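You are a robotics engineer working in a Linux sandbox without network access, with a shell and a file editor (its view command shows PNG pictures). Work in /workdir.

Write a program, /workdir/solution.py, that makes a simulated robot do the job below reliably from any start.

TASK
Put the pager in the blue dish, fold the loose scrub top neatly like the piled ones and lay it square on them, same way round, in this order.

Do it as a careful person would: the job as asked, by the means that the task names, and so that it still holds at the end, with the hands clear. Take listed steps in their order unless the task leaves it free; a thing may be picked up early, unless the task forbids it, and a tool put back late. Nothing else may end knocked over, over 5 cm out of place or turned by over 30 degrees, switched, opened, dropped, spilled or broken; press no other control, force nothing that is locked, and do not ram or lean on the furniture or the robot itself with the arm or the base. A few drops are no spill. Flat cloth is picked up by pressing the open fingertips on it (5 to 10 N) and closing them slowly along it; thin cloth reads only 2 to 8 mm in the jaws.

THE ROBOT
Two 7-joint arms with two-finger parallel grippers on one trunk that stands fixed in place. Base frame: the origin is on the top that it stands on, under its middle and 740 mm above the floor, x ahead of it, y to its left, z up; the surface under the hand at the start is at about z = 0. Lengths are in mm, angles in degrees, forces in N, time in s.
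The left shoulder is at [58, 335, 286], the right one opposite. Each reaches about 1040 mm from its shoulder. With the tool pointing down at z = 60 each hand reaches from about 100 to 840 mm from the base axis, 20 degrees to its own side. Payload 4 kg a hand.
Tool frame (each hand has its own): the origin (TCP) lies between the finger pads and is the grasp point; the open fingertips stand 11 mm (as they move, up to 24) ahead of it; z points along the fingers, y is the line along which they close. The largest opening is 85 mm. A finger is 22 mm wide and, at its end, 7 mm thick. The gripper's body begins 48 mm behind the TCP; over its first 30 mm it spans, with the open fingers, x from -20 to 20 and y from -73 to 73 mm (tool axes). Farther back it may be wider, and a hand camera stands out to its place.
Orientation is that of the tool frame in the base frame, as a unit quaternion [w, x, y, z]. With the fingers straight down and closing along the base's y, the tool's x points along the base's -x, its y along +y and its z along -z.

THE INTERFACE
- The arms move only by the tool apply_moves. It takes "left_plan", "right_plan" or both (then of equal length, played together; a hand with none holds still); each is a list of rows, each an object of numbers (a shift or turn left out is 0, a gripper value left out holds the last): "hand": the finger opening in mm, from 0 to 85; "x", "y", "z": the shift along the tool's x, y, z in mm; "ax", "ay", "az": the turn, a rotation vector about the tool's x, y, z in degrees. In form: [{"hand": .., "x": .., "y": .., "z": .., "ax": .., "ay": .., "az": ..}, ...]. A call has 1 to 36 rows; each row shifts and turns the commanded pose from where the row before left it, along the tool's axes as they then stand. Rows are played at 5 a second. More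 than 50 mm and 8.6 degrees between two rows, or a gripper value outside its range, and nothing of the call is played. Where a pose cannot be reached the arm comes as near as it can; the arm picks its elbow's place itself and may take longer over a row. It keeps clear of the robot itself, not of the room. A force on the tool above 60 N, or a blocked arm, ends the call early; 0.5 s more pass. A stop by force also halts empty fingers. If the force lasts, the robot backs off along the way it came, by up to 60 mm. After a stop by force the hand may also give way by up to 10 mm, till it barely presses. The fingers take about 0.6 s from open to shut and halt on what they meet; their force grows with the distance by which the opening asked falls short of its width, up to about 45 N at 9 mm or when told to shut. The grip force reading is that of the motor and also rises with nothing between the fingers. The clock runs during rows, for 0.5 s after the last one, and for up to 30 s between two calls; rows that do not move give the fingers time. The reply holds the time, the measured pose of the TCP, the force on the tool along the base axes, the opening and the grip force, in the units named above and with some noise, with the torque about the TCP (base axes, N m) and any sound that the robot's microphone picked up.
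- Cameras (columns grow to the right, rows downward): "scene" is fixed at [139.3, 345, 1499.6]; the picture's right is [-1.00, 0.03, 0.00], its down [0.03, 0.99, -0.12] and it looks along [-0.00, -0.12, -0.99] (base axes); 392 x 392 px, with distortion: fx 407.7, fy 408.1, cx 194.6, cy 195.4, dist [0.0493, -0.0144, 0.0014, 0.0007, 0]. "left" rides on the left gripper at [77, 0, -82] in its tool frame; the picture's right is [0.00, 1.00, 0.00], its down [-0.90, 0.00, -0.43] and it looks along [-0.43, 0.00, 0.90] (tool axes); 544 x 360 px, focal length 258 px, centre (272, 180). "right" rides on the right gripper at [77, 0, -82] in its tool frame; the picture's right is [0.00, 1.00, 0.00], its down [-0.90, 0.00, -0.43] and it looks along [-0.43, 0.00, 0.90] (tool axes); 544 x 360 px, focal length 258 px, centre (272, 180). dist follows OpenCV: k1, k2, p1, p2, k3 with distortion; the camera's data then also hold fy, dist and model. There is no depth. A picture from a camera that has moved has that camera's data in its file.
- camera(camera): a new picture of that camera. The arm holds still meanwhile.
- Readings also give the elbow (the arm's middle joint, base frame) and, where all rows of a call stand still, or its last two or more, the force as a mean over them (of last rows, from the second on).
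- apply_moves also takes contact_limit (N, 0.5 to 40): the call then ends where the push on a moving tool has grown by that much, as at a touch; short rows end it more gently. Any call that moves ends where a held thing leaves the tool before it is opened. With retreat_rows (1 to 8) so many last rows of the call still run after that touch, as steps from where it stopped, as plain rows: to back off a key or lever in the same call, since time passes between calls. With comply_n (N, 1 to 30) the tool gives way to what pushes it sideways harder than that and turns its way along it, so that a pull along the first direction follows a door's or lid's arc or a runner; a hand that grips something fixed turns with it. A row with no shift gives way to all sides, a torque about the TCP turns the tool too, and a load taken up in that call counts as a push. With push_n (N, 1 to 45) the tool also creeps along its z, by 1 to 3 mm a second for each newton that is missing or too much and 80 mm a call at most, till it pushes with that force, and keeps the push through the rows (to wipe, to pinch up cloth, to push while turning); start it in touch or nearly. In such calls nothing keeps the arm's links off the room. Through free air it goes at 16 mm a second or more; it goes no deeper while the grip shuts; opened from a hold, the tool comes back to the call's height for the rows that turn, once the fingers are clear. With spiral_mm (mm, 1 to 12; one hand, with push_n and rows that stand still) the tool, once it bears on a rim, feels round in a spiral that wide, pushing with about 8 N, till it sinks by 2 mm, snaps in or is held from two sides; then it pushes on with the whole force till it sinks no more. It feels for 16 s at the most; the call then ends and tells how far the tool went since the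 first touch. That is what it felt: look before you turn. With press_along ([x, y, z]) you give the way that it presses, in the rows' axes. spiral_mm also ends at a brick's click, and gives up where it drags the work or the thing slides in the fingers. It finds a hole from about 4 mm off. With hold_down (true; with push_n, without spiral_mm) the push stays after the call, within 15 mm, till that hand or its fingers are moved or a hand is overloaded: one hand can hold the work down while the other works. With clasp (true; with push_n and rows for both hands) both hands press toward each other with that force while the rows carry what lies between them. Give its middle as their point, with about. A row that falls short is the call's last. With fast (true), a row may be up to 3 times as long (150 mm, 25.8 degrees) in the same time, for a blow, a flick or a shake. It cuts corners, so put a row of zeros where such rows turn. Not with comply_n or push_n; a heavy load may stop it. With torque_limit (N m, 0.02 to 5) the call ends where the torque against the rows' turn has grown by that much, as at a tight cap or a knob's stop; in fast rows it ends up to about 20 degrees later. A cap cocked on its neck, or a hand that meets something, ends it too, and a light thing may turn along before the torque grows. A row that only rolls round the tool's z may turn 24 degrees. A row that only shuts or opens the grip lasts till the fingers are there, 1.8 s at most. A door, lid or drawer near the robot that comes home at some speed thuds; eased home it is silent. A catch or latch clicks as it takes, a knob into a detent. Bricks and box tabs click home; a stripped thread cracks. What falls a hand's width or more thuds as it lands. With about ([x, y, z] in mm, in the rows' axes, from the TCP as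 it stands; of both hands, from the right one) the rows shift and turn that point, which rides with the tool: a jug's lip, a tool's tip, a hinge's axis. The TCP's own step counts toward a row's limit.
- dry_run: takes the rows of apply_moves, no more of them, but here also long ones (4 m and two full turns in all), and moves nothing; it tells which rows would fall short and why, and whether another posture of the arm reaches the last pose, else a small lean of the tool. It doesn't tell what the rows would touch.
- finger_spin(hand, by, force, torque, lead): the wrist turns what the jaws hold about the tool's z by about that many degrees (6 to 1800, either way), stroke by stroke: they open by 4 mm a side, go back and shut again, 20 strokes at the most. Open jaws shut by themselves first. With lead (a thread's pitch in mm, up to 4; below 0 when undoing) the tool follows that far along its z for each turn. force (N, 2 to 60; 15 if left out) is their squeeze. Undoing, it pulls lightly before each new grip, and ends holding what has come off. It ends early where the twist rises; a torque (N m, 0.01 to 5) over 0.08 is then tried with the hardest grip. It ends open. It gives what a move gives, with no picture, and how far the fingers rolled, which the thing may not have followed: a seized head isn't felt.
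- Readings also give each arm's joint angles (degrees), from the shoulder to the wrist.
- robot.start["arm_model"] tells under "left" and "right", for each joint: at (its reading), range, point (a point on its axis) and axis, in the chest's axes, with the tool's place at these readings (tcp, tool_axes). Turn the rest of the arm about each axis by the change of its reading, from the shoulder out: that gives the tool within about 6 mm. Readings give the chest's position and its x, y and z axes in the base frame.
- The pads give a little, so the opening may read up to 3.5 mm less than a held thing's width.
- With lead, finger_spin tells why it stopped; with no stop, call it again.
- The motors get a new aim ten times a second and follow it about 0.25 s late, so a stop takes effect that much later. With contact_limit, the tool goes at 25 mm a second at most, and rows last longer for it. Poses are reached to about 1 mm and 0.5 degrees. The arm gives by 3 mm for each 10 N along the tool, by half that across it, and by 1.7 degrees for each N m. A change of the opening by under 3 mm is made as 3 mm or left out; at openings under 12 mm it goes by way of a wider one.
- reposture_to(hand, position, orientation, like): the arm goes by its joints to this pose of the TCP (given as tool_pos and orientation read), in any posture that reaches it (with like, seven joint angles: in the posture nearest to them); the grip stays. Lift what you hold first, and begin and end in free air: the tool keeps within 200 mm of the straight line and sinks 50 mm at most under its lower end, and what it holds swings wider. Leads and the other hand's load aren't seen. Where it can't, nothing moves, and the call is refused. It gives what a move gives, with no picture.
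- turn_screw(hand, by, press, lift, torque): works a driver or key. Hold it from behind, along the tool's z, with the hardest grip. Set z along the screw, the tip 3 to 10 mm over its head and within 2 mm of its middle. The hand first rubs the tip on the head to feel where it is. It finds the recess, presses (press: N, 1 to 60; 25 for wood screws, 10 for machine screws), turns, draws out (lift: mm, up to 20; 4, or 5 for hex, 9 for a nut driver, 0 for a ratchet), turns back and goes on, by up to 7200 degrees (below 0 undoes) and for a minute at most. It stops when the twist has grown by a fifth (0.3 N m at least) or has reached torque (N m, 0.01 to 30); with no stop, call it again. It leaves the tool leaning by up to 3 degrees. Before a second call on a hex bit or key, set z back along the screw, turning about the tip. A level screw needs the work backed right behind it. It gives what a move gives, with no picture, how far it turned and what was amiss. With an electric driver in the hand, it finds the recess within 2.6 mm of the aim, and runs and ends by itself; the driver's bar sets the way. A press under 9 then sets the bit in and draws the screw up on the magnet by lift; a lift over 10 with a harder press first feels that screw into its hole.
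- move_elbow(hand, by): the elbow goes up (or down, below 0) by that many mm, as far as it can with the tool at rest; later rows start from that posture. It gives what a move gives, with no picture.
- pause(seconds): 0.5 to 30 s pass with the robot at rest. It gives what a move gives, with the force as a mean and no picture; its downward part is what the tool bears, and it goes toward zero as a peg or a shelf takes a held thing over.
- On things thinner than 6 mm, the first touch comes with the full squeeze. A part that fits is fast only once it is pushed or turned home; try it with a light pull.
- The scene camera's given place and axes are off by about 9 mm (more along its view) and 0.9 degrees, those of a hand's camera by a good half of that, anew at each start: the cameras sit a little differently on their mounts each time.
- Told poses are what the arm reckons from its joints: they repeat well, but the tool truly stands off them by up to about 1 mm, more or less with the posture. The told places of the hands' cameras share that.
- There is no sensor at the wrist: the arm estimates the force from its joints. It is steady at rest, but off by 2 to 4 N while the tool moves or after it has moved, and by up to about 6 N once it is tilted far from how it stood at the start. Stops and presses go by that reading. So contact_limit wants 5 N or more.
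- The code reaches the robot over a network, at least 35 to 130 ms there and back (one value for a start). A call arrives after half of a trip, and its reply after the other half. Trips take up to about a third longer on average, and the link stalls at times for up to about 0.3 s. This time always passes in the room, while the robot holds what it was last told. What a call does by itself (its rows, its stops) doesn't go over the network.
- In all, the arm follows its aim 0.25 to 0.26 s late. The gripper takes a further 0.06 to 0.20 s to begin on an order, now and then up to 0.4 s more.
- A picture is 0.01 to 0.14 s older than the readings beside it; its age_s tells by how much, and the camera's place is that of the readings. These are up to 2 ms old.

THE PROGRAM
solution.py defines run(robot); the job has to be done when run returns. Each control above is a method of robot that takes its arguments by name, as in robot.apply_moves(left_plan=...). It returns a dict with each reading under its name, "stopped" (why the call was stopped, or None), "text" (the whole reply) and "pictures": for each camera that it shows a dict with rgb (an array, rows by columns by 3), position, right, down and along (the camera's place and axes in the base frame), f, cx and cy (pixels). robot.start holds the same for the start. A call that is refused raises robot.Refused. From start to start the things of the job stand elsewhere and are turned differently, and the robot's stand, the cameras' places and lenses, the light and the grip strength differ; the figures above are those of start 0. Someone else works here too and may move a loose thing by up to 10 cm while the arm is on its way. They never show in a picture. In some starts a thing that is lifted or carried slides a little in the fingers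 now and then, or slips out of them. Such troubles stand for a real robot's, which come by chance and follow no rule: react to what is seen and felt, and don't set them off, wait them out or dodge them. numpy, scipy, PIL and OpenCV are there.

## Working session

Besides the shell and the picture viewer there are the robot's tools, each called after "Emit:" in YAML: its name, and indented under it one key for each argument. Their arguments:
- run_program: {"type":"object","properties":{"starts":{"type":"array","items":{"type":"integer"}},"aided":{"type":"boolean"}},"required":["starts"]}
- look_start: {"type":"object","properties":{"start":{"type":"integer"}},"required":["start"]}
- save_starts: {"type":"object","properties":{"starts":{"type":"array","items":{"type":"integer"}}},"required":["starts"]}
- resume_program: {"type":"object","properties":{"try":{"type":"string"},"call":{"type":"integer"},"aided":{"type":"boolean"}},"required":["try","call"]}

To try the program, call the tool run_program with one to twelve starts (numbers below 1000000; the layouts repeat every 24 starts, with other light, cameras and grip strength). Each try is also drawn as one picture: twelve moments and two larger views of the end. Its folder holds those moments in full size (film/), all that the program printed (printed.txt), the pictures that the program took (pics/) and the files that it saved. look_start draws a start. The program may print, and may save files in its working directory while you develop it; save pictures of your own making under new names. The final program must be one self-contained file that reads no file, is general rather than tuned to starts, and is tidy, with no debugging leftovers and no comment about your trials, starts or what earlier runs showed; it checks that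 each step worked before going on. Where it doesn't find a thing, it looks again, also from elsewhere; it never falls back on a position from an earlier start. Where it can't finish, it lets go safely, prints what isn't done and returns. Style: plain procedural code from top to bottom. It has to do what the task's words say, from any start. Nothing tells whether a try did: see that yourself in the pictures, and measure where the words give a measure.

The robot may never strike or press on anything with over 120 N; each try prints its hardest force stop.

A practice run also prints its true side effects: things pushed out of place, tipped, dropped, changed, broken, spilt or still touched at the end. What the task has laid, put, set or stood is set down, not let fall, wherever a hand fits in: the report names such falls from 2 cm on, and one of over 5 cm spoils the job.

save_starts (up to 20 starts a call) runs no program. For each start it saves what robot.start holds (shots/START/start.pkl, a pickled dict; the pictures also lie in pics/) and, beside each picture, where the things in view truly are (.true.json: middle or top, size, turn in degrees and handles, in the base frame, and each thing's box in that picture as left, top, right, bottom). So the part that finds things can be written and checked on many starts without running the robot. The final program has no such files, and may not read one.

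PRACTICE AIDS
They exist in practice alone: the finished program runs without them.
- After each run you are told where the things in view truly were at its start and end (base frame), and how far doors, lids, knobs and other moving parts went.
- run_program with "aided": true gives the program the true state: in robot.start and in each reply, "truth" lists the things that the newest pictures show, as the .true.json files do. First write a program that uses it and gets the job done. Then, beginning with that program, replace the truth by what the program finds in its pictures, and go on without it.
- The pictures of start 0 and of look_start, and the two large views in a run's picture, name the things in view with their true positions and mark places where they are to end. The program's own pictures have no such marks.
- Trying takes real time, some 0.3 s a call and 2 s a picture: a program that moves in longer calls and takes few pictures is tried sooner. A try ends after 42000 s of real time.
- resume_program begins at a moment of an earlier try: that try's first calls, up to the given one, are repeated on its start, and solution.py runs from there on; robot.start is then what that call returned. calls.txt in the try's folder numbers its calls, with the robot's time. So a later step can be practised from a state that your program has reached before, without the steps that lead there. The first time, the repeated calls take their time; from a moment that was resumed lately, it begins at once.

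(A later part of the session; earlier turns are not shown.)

```bash
cd /workdir; for r in 062_start87 062_start88; do awk '/== 6/{f=1} f' runs/$r/log.txt | grep -v "mount\|untwist\|->\|outline\|H- (" | cut -c1-160; done; python3 dev/hmap.py 062_start87 062_start88
```

```text
== 6 folding it across calls 61 t=152/1241
neck [375.9 150.4] -0.1
strip ([-659.5  158.5] [-674.5 -117.5]) ([-150.  146.] [-150.  -144.5]) ([ -40.  -144.5] [ -70.  -143.5] [-100.  -145.5] [-130.  -145.5])
shoulders [[  -1.5  152.5]
 [  -2.5 -143.5]]
  pinch t=168/1405  |l [233, 156, 28] w3.2 F[-1, -1, 9] j3=-16 |r [503, 97, 28] w5.2 F[-2, 0, 8] j3=8
  carried t=175/1516  |l [333, -39, 135] w3.2 F[2, 0, -1] j3=-16 |r [560, -193, 137] w3.2 F[-1, 0, 1] j3=10
mid-arc ([-70. 136.] [ -70. -145.]) [34.5  0. ] [-419.7  229.2] -168.4
  carried t=179/1580  |l [198, -234, 38] w3.2 F[0, 0, 1] j3=-14 |r [424, -392, 39] w3.2 F[0, 0, 4] j3=8
   SHORT left 10.5 0.2 [ 166. -283.  138.  -33.    0.   -0.] (56.5 70.2 -76.2 57.9 66 89.4 -78.6)
== 7 turning the packet calls 76 t=187/1629
  slid t=196/1686  |l [629, -33, 23] w60.3 F[-1, 0, 6] j3=-62 |r [460, -158, 27] w60.3 F[0, 0, 4] j3=-4
== 8 laying it on the pile calls 80 t=198/1701
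   CORNERS ((-162 -124 23) (166 -159 5) (174 131 3) (-141 155 9)) neck (186 -2) H ((123 56) (106 -58)) 0.3
  packet L 380 W 288 294 [[  -5.5  149.5]
 [   4.5 -142.5]]
packet ([ 372.5 -220.2] -143.8) length 358 near [[  -8.5  147.5]
 [  -0.5 -142.5]]
inside 26
  pinch t=225/1806  |l [397, -79, 31] w9.9 F[-1, -3, 7] j3=13 |r [519, -243, 34] w10.7 F[-3, 0, 8] j3=8
  leaned 57 t=233/2039  |l [391, -61, 28] w9.9 F[1, 0, 9] j3=8 |r [519, -243, 34] w10.7 F[-3, 0, 9] j3=8
   CORNERS ((-170 -115 24) (96 -143 7) (99 132 1) (-139 165 10)) neck (125 7) H ((84 51) (72 -55)) 0.25
   SHORT left 7.4 1.1 [401. -75. 424. -54.  27. -32.] (27.5 2 -22.3 99.2 0 37.9 4.4)
  carried t=236/2156  |l [396, -68, 414] w9.6 F[0, -2, -1] j3=-22 |r [525, -240, 421] w9.9 F[0, 0, 0] j3=24
  carried t=240/2295  |l [554, -164, 449] w9.6 F[0, -1, -2] j3=-17 |r [708, -313, 453] w9.9 F[-1, 0, 1] j3=21
  carried t=243/2461  |l [696, -276, 268] w9.6 F[0, -1, -2] j3=-10 |r [872, -392, 272] w9.9 F[-3, 1, 1] j3=18
  carried t=246/2585  |l [596, -468, 124] w9.6 F[-1, -1, -1] j3=0 |r [778, -587, 130] w9.9 F[-1, 0, 0] j3=18
   SHORT left 9.1 0.9 [ 614. -466.   95.  -56.   34.  -46.] (55.1 75.8 -2.7 38.5 21.4 8.6 -17.9)
   SHORT right 10.3 0.8 [ 792. -573.   90.  -31.   15.    2.] (-17.9 65.7 13.3 36.1 -21 65.7 -2.5)
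   SHORT left 8.2 1.1 [ 579. -519.   94.  -56.   37.  -51.] (63.6 80.9 13.3 33.9 16.9 4.5 -29.2)
   SHORT right 7.5 0.9 [ 763. -629.   82.  -31.   15.    2.] (-23.6 66.6 11.2 38.3 -21.9 64.3 4)
  drawn t=250/2792  |l [572, -499, 79] w85.3 F[1, 2, 4] j3=13 |r [759, -625, 76] w85.3 F[1, 2, 6] j3=11
  slid t=267/2967  |l [366, -8, 300] w84.7 F[-1, -1, 0] j3=-4 |r [548, -557, 81] w0.0 F[0, 0, 4] j3=15
  slid t=275/3099  |l [366, -8, 300] w84.7 F[-1, -1, 0] j3=-4 |r [739, -670, 89] w0.0 F[0, 2, 3] j3=15
== 9 checking that it lies square calls 119 t=277/3129
   CORNERS ((-163 138 73) (-148 -145 87) (117 -139 59) (155 143 58)) neck (140 14) H ((100 54) (97 -46)) 0.27
lettering [34.   9.2] 8.117 overhang [-3.3 21.2]
== 6 folding it across calls 65 t=169/1459
neck [360.9 160.2] 0.5
strip ([-659.5  152.5] [-670.5 -135.5]) ([-150.   141.5] [-150.  -142.5]) ([ -40.  -138.5] [ -70.  -140.5] [-100.  -142.5] [-130.  -142.5])
shoulders [[  -2.5  146.5]
 [  -2.5 -138.5]]
  pinch t=186/1628  |l [224, 155, 28] w7.9 F[0, 1, 7] j3=-12 |r [486, 116, 28] w8.5 F[0, -2, 8] j3=-30
  carried t=192/1733  |l [352, -45, 134] w5.9 F[0, 0, 0] j3=-9 |r [570, -191, 134] w6.8 F[0, 0, 1] j3=-32
mid-arc ([-70. 143.] [ -70. -144.]) [22.5  0. ] [-407.1  227.8] -168
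  carried t=195/1786  |l [228, -234, 40] w5.9 F[1, 0, 1] j3=-8 |r [449, -380, 40] w6.8 F[1, 0, 2] j3=-27
== 7 turning the packet calls 80 t=200/1835
  slid t=208/1896  |l [644, -36, 24] w60.5 F[-2, 0, 3] j3=8 |r [477, -162, 26] w59.9 F[-2, -1, 3] j3=-41
== 8 laying it on the pile calls 84 t=209/1910
   CORNERS ((-159 -143 12) (173 -158 17) (187 131 6) (-141 146 12)) neck (202 -8) H ((126 48) (115 -66)) 0.31
  packet L 379 W 288 288 [[   2.5  148.5]
 [   2.5 -140.5]]
packet ([ 382.1 -228.4] -142.8) length 359.1 near [[  -1.5  147.5]
 [   0.5 -144.5]]
inside 28.22
  pinch t=232/2068  |l [401, -88, 30] w10.8 F[0, -2, 7] j3=10 |r [528, -251, 33] w12.4 F[-4, 0, 8] j3=-14
  leaned 52 t=239/2361  |l [395, -69, 29] w10.8 F[2, 3, 8] j3=9 |r [528, -251, 33] w12.4 F[-4, 0, 8] j3=-14
   CORNERS ((-161 -138 13) (109 -142 13) (125 127 1) (-139 150 12)) neck (138 -4) H ((98 45) (82 -62)) 0.25
  carried t=243/2541  |l [398, -73, 414] w10.4 F[2, 1, -1] j3=-24 |r [534, -248, 420] w11.2 F[-1, 0, -1] j3=-17
  carried t=246/2632  |l [585, -152, 449] w10.4 F[2, 0, 0] j3=-18 |r [734, -308, 453] w11.2 F[-1, 0, 0] j3=-16
  carried t=249/2754  |l [751, -240, 266] w10.4 F[2, 3, 0] j3=-12 |r [918, -370, 269] w11.2 F[-1, -1, 1] j3=-19
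  carried t=252/2849  |l [636, -422, 124] w10.4 F[2, 2, 0] j3=-8 |r [807, -556, 131] w11.2 F[1, -1, 1] j3=-18
   SHORT left 9.7 0.9 [ 656. -419.   95.  -61.   32.  -42.] (47.8 75.1 -12.2 37 20.6 15.8 -1.6)
   SHORT right 9.5 0.5 [ 823. -543.   90.  -36.   18.   -1.] (-22.2 67.3 -17.9 35.4 14.3 60.6 -23.5)
   SHORT left 9.3 1 [ 616. -469.   92.  -61.   34.  -43.] (55.3 78.2 -3.1 33.2 20.5 15.5 -10.5)
   SHORT right 8.5 0.6 [ 789. -596.   82.  -36.   17.   -0.] (-28.3 67.5 -21.2 39.2 15.2 59.5 -19.4)
  drawn t=256/3038  |l [608, -451, 76] w86.4 F[4, 3, 3] j3=-3 |r [784, -590, 76] w85.1 F[1, 2, 6] j3=-21
  slid t=271/3167  |l [384, -10, 297] w85.1 F[0, 0, -1] j3=-3 |r [584, -504, 85] w0.0 F[2, 2, 6] j3=-18
  slid t=279/3276  |l [384, -10, 297] w85.1 F[0, 0, -1] j3=-3 |r [764, -636, 86] w0.0 F[1, 4, 4] j3=-16
== 9 checking that it lies square calls 122 t=280/3297
   CORNERS ((-177 141 65) (-178 -154 77) (153 -129 65) (156 123 60)) neck (165 0) H ((81 53) (81 -58)) 0.31
lettering [26.6 -0.5] 5.268 overhang [-1.  16.7]
062_start87 81 height pct 5/50/95/99 [ 7.5 24.  40.5 54. ] std 10.7
062_start87 91 height pct 5/50/95/99 [13.5 27.  43.5 51. ] std 9.8
062_start88 81 height pct 5/50/95/99 [ 9.  22.5 34.5 40.5] std 8.9
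062_start88 91 height pct 5/50/95/99 [ 6. 21. 30. 33.] std 8.1
```

View /workdir/dev/t.png

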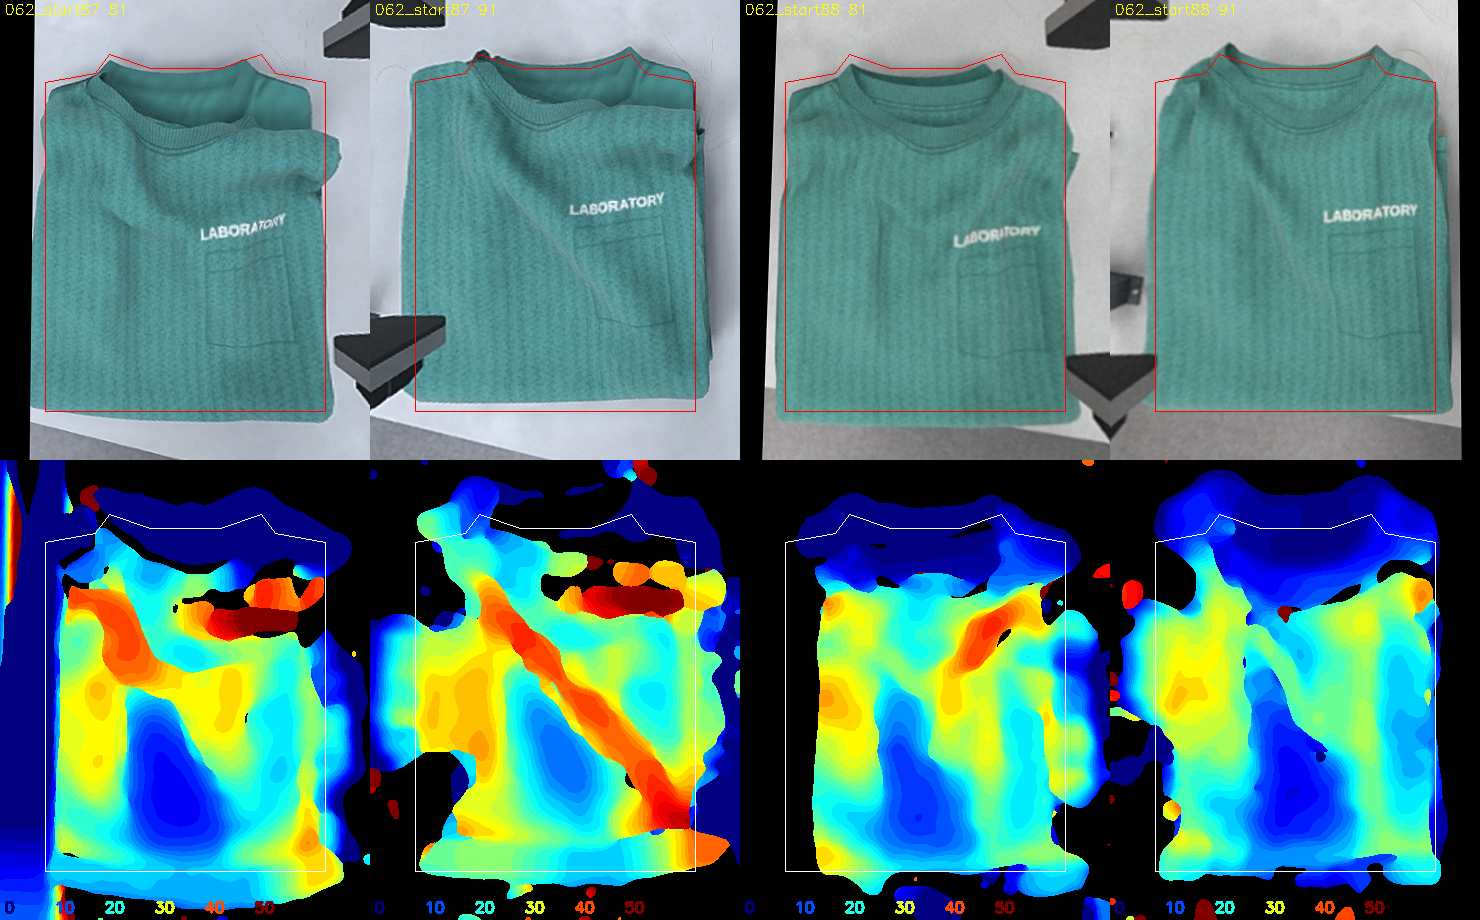

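```bash
cd /workdir; python3 - <<'EOF'
import cv2,glob,numpy as np
rows=[]
for r in ('062_start87','062_start88','061_start211'):
    F=sorted(glob.glob(f'/workdir/runs/{r}/peek*_8_*'))
    ims=[]
    for f in F[-4:]:
        im=cv2.imread(f)[:,60:484]; im=cv2.resize(im,(382,324),interpolation=cv2.INTER_AREA); im=np.clip(im*1.25,0,255).astype('u1'); cv2.putText(im,r[4:]+' '+f.split('/')[-1][4:-4],(4,16),0,.5,(0,0,255),1); ims.append(im)
    rows.append(np.hstack(ims))
cv2.imwrite('/workdir/dev/t.png',np.vstack(rows))
EOF
```

```text
(no output)
```

View /workdir/dev/t.png

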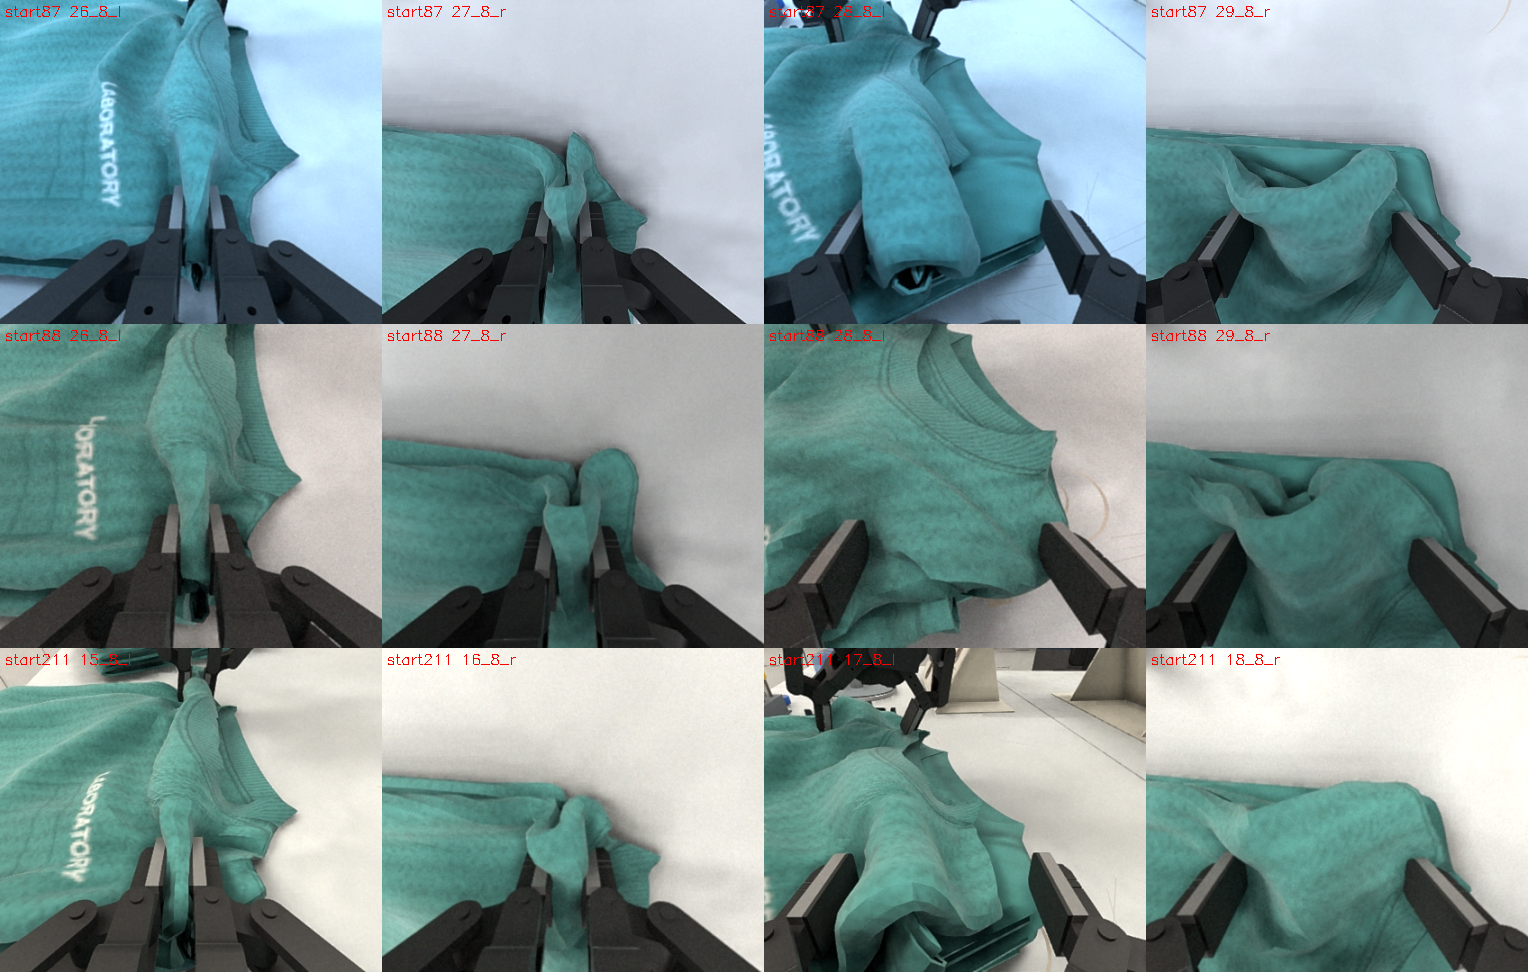

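```bash
cd /workdir; ls; ls src dev; wc -l src/*.py
```

```text
__pycache__
dev
pics
runs
shots
solution.py
src
start0
dev:
__pycache__
a0.png
a1.png
b0.png
b1.png
both.sh
build.sh
bv2.sh
bview.sh
c0.png
c1.png
counter
eh.sh
endstat.py
endview.py
exp.sh
exp_cross1.py
exp_cross2.py
exp_cross3.py
exp_folds1.py
exp_roll.py
exp_route3.py
exp_s2.py
exp_spread1.py
exp_tent1.py
exp_tent2.py
exp_transfer1.py
fin.py
final_v1.py
fk.py
grid.py
h.png
height.py
hmap.py
lanes.py
lanes2.py
last.sh
lib.py
m0.png
m1.png
mock.py
mont.py
off.py
packview.py
planB.py
restate.py
src_A_only_1430
src_v1
stage.py
strips.py
t.png
t1.png
t2.png
t3.png
t_cal.py
t_find.py
tile.py
u.png
vars.sh
x_211.py
x_hem.py
x_hem2.py
x_ik.py
x_rel1.py
x_rel2.py
x_rel3.py

src:
a_head.py
b_motion.py
c_vision.py
d_steps.py
z_debug.py
   95 src/a_head.py
  250 src/b_motion.py
  328 src/c_vision.py
  577 src/d_steps.py
   64 src/z_debug.py
 1314 total
```

```bash
cd /workdir; cat src/a_head.py src/b_motion.py
```

```text
"""Put the pager in the blue dish, then fold the loose scrub top and lay it on the pile.

The top is spread face up, turned over with one side folded, and folded on the other side.
It is then folded across by whichever end both hands reach, and laid on the pile face up.
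Every step starts from a new picture.
Lengths are in mm, angles in degrees. A frame is (origin xy, azimuth of its x axis).
"""
import cv2
import numpy as np
from scipy.spatial.transform import Rotation

HANDS = ("left", "right")
SHOULDER = {"left": np.array([58.0, 335.0, 286.0]), "right": np.array([58.0, -335.0, 286.0])}
UPPER_ARM, FOREARM, HAND, TIPS = 420.0, 314.0, 309.0, 20.0

TABLE_DEPTH = 715.0
PAGER_SIZE, PAGER_HEIGHT = (72.0, 46.0), 20.0
DISH_SIZE, DISH_HEIGHT = (150.0, 110.0), 25.0
PILE_SIZE = (368.0, 282.0)
PILE_OUTLINE = [(-181, -140), (148, -140), (157, -90), (176, -76), (162, -35), (162, 35),
                (176, 76), (157, 90), (148, 140), (-181, 140), (-181, -140)]

# The top's cut: x runs from the middle of the neck away from the hem, y to the left of that.
NECKLINE = [(0, 0), (3, 35), (10, 60), (20, 76), (2, 91), (-41, 208), (-126, 364)]
COLLAR_TIP, HEM = 20.0, -660.0
LETTERING = (-172.0, -75.0)
SHOULDER_WIDTH, HEM_WIDTH = 280.0, 277.0

state = {}


class Trouble(Exception):
    """A step did not work out."""


class Slip(Trouble):
    """What the fingers held has left them."""


# ---------------------------------------------------------------- geometry

def unit(angle):
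    return np.array([np.cos(np.radians(angle)), np.sin(np.radians(angle))])


def azimuth(vector):
    return float(np.degrees(np.arctan2(vector[1], vector[0])))


def wrap(angle, period=360.0):
    return (angle + period / 2) % period - period / 2


def norm(vector):
    return float(np.linalg.norm(vector))


def xyz(xy, z):
    return np.array([xy[0], xy[1], z], float)


def axes_of(frame):
    return np.array([unit(frame[1]), unit(frame[1] + 90)])


def to_base(frame, points):
    return frame[0] + np.asarray(points, float) @ axes_of(frame)


def to_local(frame, points):
    return (np.asarray(points, float) - frame[0]) @ axes_of(frame).T


def rectangle(size):
    x, y = size[0] / 2, size[1] / 2
    return [(x, -y), (x, y), (-x, y), (-x, -y), (x, -y)]


def clearance(frame, size, points):
    """How far points lie outside a rectangle about a frame's origin; negative inside it."""
    beyond = abs(to_local(frame, points)) - np.array(size) / 2
    return np.linalg.norm(np.maximum(beyond, 0), axis=-1) + np.minimum(beyond.max(-1), 0)


def shoulder_x(y):
    """Where the top's upper edge is, at y from its middle."""
    return float(np.interp(abs(y), [p[1] for p in NECKLINE], [p[0] for p in NECKLINE]))


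def neck_outline(right, left):
    """The top's upper edge from y = right to y = left."""
    ys = sorted({right, left} | {s * y for _, y in NECKLINE for s in (-1, 1) if right < s * y < left})
    return [(shoulder_x(y), y) for y in ys]


# ---------------------------------------------------------------- arms
# An aim is (x, y, z, heading, lean x, lean y): the fingers point down with the camera on the
# side of the heading, and are then leaned about their tips by so many degrees toward x and y.

def reading(hand, name):
    return state["reply"][f"{hand}_{name}"]


def pose_of(hand):
    w, x, y, z = reading(hand, "orientation")
    return np.array(reading(hand, "tool_pos"), float), Rotation.from_quat([x, y, z, w]).as_matrix()


def orientation(heading, lean):
    c, s = unit(heading)
    down = np.array([[c, s, 0], [s, -c, 0], [0, 0, -1]])
    return Rotation.from_rotvec([lean[1], -lean[0], 0], degrees=True).as_matrix() @ down


def tip_swing(axes):
    """How far a lean about the TCP carries the fingertips."""
    return TIPS * (axes[:, 2] + (0, 0, 1))


def pose_at(target):
    axes = orientation(target[3], target[4:])
    return target[:3] - tip_swing(axes), axes


def outward(hand, position):
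    return azimuth(position[:2] - SHOULDER[hand][:2])


def aim_now(hand):
    """The hand's present aim, its heading counted the way the wrist is wound."""
    position, axes = pose_of(hand)
    lean = np.degrees(np.arccos(np.clip(-axes[2, 2], -1, 1))) * unit(azimuth(axes[:, 2]))
    heading = -azimuth(orientation(0, lean).T @ axes[:, 0])
    wound = outward(hand, position) + reading(hand, "joint angles")[6] * (-1 if hand == "left" else 1)
    return np.array([*(position + tip_swing(axes)), wound + wrap(heading - wound), *lean])


def strain(hand, position, leans):
    """For each lean, how far the arm is outside its easy range at this place, or its wrist behind the table."""
    tilt = np.radians(np.linalg.norm(leans, axis=1))
    fingers = np.column_stack([np.radians(leans) * np.sinc(tilt / np.pi)[:, None], -np.cos(tilt)])
    wrist = position - (0, 0, TIPS) - (HAND + TIPS) * fingers - SHOULDER[hand]
    span, radius = np.linalg.norm(wrist, axis=1), np.linalg.norm(wrist[:, :2], axis=1)
    bend = np.arccos(np.clip((FOREARM ** 2 + span ** 2 - UPPER_ARM ** 2) / (2 * FOREARM * span), -1, 1))
    slope = np.arctan2(wrist[:, 2], radius) - bend
    forearm = np.column_stack([np.cos(slope)[:, None] * wrist[:, :2] / radius[:, None], np.sin(slope)])
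    kink = np.degrees(np.arccos(np.clip((forearm * fingers).sum(1), -1, 1)))
    excess = [3 * (span - 711), 3 * (275 - span), 10 * (kink - 106), 150 - radius]
    if "room" in state:
        excess.append(-3 * (to_local(state["room"], (wrist + SHOULDER[hand])[:, :2])[:, 0] + TABLE_DEPTH))
    return (np.maximum(excess, 0) ** 2).sum(0)


def aim(hand, xy, z, heading, lean=(0, 0), level=False):
    """An aim with the asked lean, or the nearest one in easy reach; level keeps the fingertips level."""
    span = np.arange(-76, 77, 2.0)
    changes = span[:, None] * unit(heading) if level else np.stack(np.meshgrid(span, span), -1).reshape(-1, 2)
    position = xyz(xy, z)
    lean = lean + changes[np.argmin(strain(hand, position, lean + changes) + (changes ** 2).sum(1))]
    out = outward(hand, position)
    return np.array([*position, out + wrap(heading - out), *lean])


def shifted(start, xy=(0, 0), z=0):
    return start + [xy[0], xy[1], z, 0, 0, 0]


def play(paths, openings=(), **options):
    """Plays one row for each aim of each hand's path; the first rows set these openings."""
    for first in range(0, max(map(len, paths.values())), 36):
        plans = {}
        for hand, path in paths.items():
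            position, axes = pose_of(hand)
            rows = plans[f"{hand}_plan"] = []
            for k, target in enumerate(path[first:first + 36], first):
                goal, goal_axes = pose_at(target)
                shift = axes.T @ (goal - position)
                turn = Rotation.from_matrix(axes.T @ goal_axes).as_rotvec(degrees=True)
                shift, turn = shift * 49.5 / max(49.5, norm(shift)), turn * 8.5 / max(8.5, norm(turn))
                position, axes = position + axes @ shift, axes @ Rotation.from_rotvec(turn, degrees=True).as_matrix()
                rows.append(dict(zip(("x", "y", "z", "ax", "ay", "az"), np.round([*shift, *turn], 3).tolist())))
                if k < len(openings):
                    rows[-1]["hand"] = float(openings[k])
        state["reply"] = state["robot"].apply_moves(**plans, **options)
        dbg_call(paths, first, options) #DBG
        stopped = state["reply"]["stopped"]
        if stopped and "contact_limit" in options:
            return
        if stopped:
            raise Slip("it slipped out of the fingers") if "left the tool" in stopped else Trouble(stopped)


def move(ways, step=45, opening=None, **options):
    """Moves the hands together through their lists of aims, by at most step mm a row."""
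    paths = {hand: [aim_now(hand)] for hand in ways}
    for targets in zip(*ways.values()):
        changes = [target - paths[hand][-1] for hand, target in zip(ways, targets)]
        count = int(np.ceil(max(max(norm(change[:3]) / step, norm(change[3:]) / 7.5, 1) for change in changes)))
        for hand, change in zip(ways, changes):
            start = paths[hand][-1]
            paths[hand] += [start + change * k / count for k in range(1, count + 1)]
    play({hand: path[1:] for hand, path in paths.items()}, [] if opening is None else [opening], **options)


def untwist(hand, target):
    """Brings the arm to an aim in free air by its joints, with the elbow up."""
    sign, out = (-1 if hand == "left" else 1), outward(hand, target)
    position, axes = pose_at(target)
    x, y, z, w = Rotation.from_matrix(axes).as_quat().tolist()
    like = [sign * out, 30, 0, 80, 0, 70, sign * float(target[3] - out)]
    dbg('   untwist', hand, target.round(), reading(hand, "joint angles")) #DBG
    try:
        state["reply"] = state["robot"].reposture_to(hand=hand, position=position.tolist(), orientation=[w, x, y, z],
                                                     like=like)
    except state["robot"].Refused as refusal:
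        dbg('   refused', str(refusal)[:150]) #DBG
        if norm(target - aim_now(hand)) > 40:
            raise Trouble(f"the {hand} arm cannot get there") from refusal
    dbg('   ->', reading(hand, "joint angles")) #DBG


def travel(targets):
    """Brings the open hands through free air to {hand: aim}, unless they are there."""
    if any(norm(target - aim_now(hand)) > 6 or reading(hand, "width") < 80 for hand, target in targets.items()):
        move({hand: [target] for hand, target in targets.items()}, opening=85)
    for hand, target in targets.items():
        if norm(target - aim_now(hand)) > 40 or abs(reading(hand, "joint angles")[2]) > 60:
            untwist(hand, target)


def set_opening(hands, opening):
    play({hand: [aim_now(hand)] for hand in hands}, [opening])


def rise(hands, by=80):
    move({hand: [shifted(aim_now(hand), z=by)] for hand in hands})


def tip_height(target, opening=0):
    """How high an aim is when the fingertips touch the table."""
    axes = orientation(target[3], target[4:])
    return TIPS - axes[2, 2] * (np.interp(opening, [0, 40, 60, 85], [23, 22, 19, 11]) - TIPS) + 11 * abs(axes[2, 0])


def holds(hand):
    return reading(hand, "width") > 1.0


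def pinch(spots, opening=36, height=1.5, inward=None, tilt=0, creep=0, sweep=0):
    """Pinches up cloth at {hand: (xy, heading, lean toward the heading)}.

    At an edge, inward points onto the cloth: tilt lowers the outer finger, which first sweeps
    the edge inward with the inner one in the air, and the hand creeps inward as it shuts.
    """
    way = np.zeros(2) if inward is None else unit(inward)
    todo = list(spots)
    for attempt in range(3):
        ways = {}
        for hand in todo:
            xy, heading, lean = spots[hand]
            target = aim(hand, xy, 22, heading, tilt * way + lean * unit(heading), level=True)
            down = shifted(target, z=height + tip_height(target) - 22)
            steep = down + [0, 0, 6, 0, *(9 * way)] if sweep else down
            ways[hand] = [shifted(steep, -sweep * way, z) for z in (70, 40, 10, 4, 0)]
            if sweep:
                ways[hand] += [shifted(steep, -share * sweep * way) for share in (0.75, 0.5, 0.25, 0)] + [down]
        move(ways, opening=opening)
        shares = np.array([0, *np.linspace(0, 1, max(7, round(opening / 7))), 1])
        play({hand: [shifted(aim_now(hand), share * creep * way) for share in shares] for hand in todo},
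             opening * (1 - shares), push_n=7.5 + attempt)
        dbg_status('pinch') #DBG
        state["pinches"].update({hand: aim_now(hand) for hand in todo})
        todo = [hand for hand in todo if not holds(hand)]
        if not todo:
            return
        rise(todo, 40)
        opening = min(85, opening + 8)
    raise Trouble("the fingers could not pinch up the cloth")


def lean_grip(hand, lean):
    """Leans a hand that has pinched up a ridge along that ridge, its grip loosened so as not to twist it."""
    start = aim_now(hand)
    target = np.array([*start[:4], *(lean * unit(outward(hand, start)))])
    target[2] = tip_height(target) + 7
    set_opening([hand], 30)
    move({hand: [shifted(start, z=4), target]})
    set_opening([hand], 0)
    dbg_status('leaned %d' % lean) #DBG


def carry(ways, step=35):
    """Carries pinched cloth through {hand: [(xy, z, heading), ...]}."""
    move({hand: [aim(hand, *point) for point in way] for hand, way in ways.items()}, step)
    dbg_status('carried') #DBG
    if any(reading(hand, "width") < 0.3 for hand in ways):
        raise Slip("it slipped out of the fingers")


def release(direction, stroke, opening=36):
    """Opens the hands and strokes the cloth's end flat along a direction, through [(distance, rise, lean), ...]."""
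    dips = {hand: opening / 2 * abs(pose_of(hand)[1][2, 1]) for hand in HANDS}
    play({hand: [shifted(aim_now(hand), z=max(0, dip - 4))] for hand, dip in dips.items()}, [opening])
    way, starts = unit(direction), {hand: aim_now(hand) for hand in HANDS}
    move({hand: [aim(hand, now[:2] + d * way, now[2] + z, now[3], now[4:] + lean * way) for d, z, lean in stroke]
          for hand, now in starts.items()}, 15)
    rise(HANDS, 85)


def unpinch(direction, opening, floor):
    """Sets pinched ridges down with their feet toward a direction, and draws them out by the finger on that side."""
    way, paths, shares, dip = unit(direction), {}, np.linspace(0.12, 1, 12), 0.17

    def tilt_error(target):
        closing = orientation(target[3], target[4:])[:, 1]
        return abs(closing[2] * np.sign(closing[:2] @ way) + dip)

    for hand, outboard in zip(HANDS, (unit(direction - 90), unit(direction + 90))):
        start = aim_now(hand)
        turn = np.array([0, 0, 0, 1, 0, 0] if norm(start[4:]) > 40 else [0, 0, 0, 0, *way])
        ends = [aim(hand, start[:2] + x * way + y * outboard, floor + 35, start[3], start[4:])
                for x, y in ((-27, 0), (opening / 2 + 3, 4))]
        first, last = (min((end + angle * turn for angle in range(-25, 26)), key=tilt_error) for end in ends)
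        paths[hand] = [first + share * (last - first) for share in shares]
        for share, target in zip(shares, paths[hand]):
            target[2] = floor + 7 - 3 * share + tip_height(target, share * opening) + share * opening / 2 * dip
    move({hand: path[:1] for hand, path in paths.items()}, 10)
    play(paths, opening * shares)
    dbg_status('drawn'); dbg_peek() #DBG
    rise(HANDS)


def press_and_slide(ways, z, push, opening):
    """Presses the fingertips lightly on the cloth at height z and slides it along {hand: [(xy, heading), ...]}."""
    paths = {}
    for hand, way in ways.items():
        aims = [aim(hand, xy, z + 19, heading, level=True) for xy, heading in way]
        paths[hand] = [shifted(target, z=tip_height(target, opening) - 19) for target in aims]
    move({hand: [shifted(path[0], z=75)] for hand, path in paths.items()}, opening=opening)
    move({hand: [shifted(path[0], z=10), path[0]] for hand, path in paths.items()}, 25)
    play({hand: path[:1] * 3 + path for hand, path in paths.items()}, push_n=push)
    dbg_status('slid') #DBG
    rise(ways)
```

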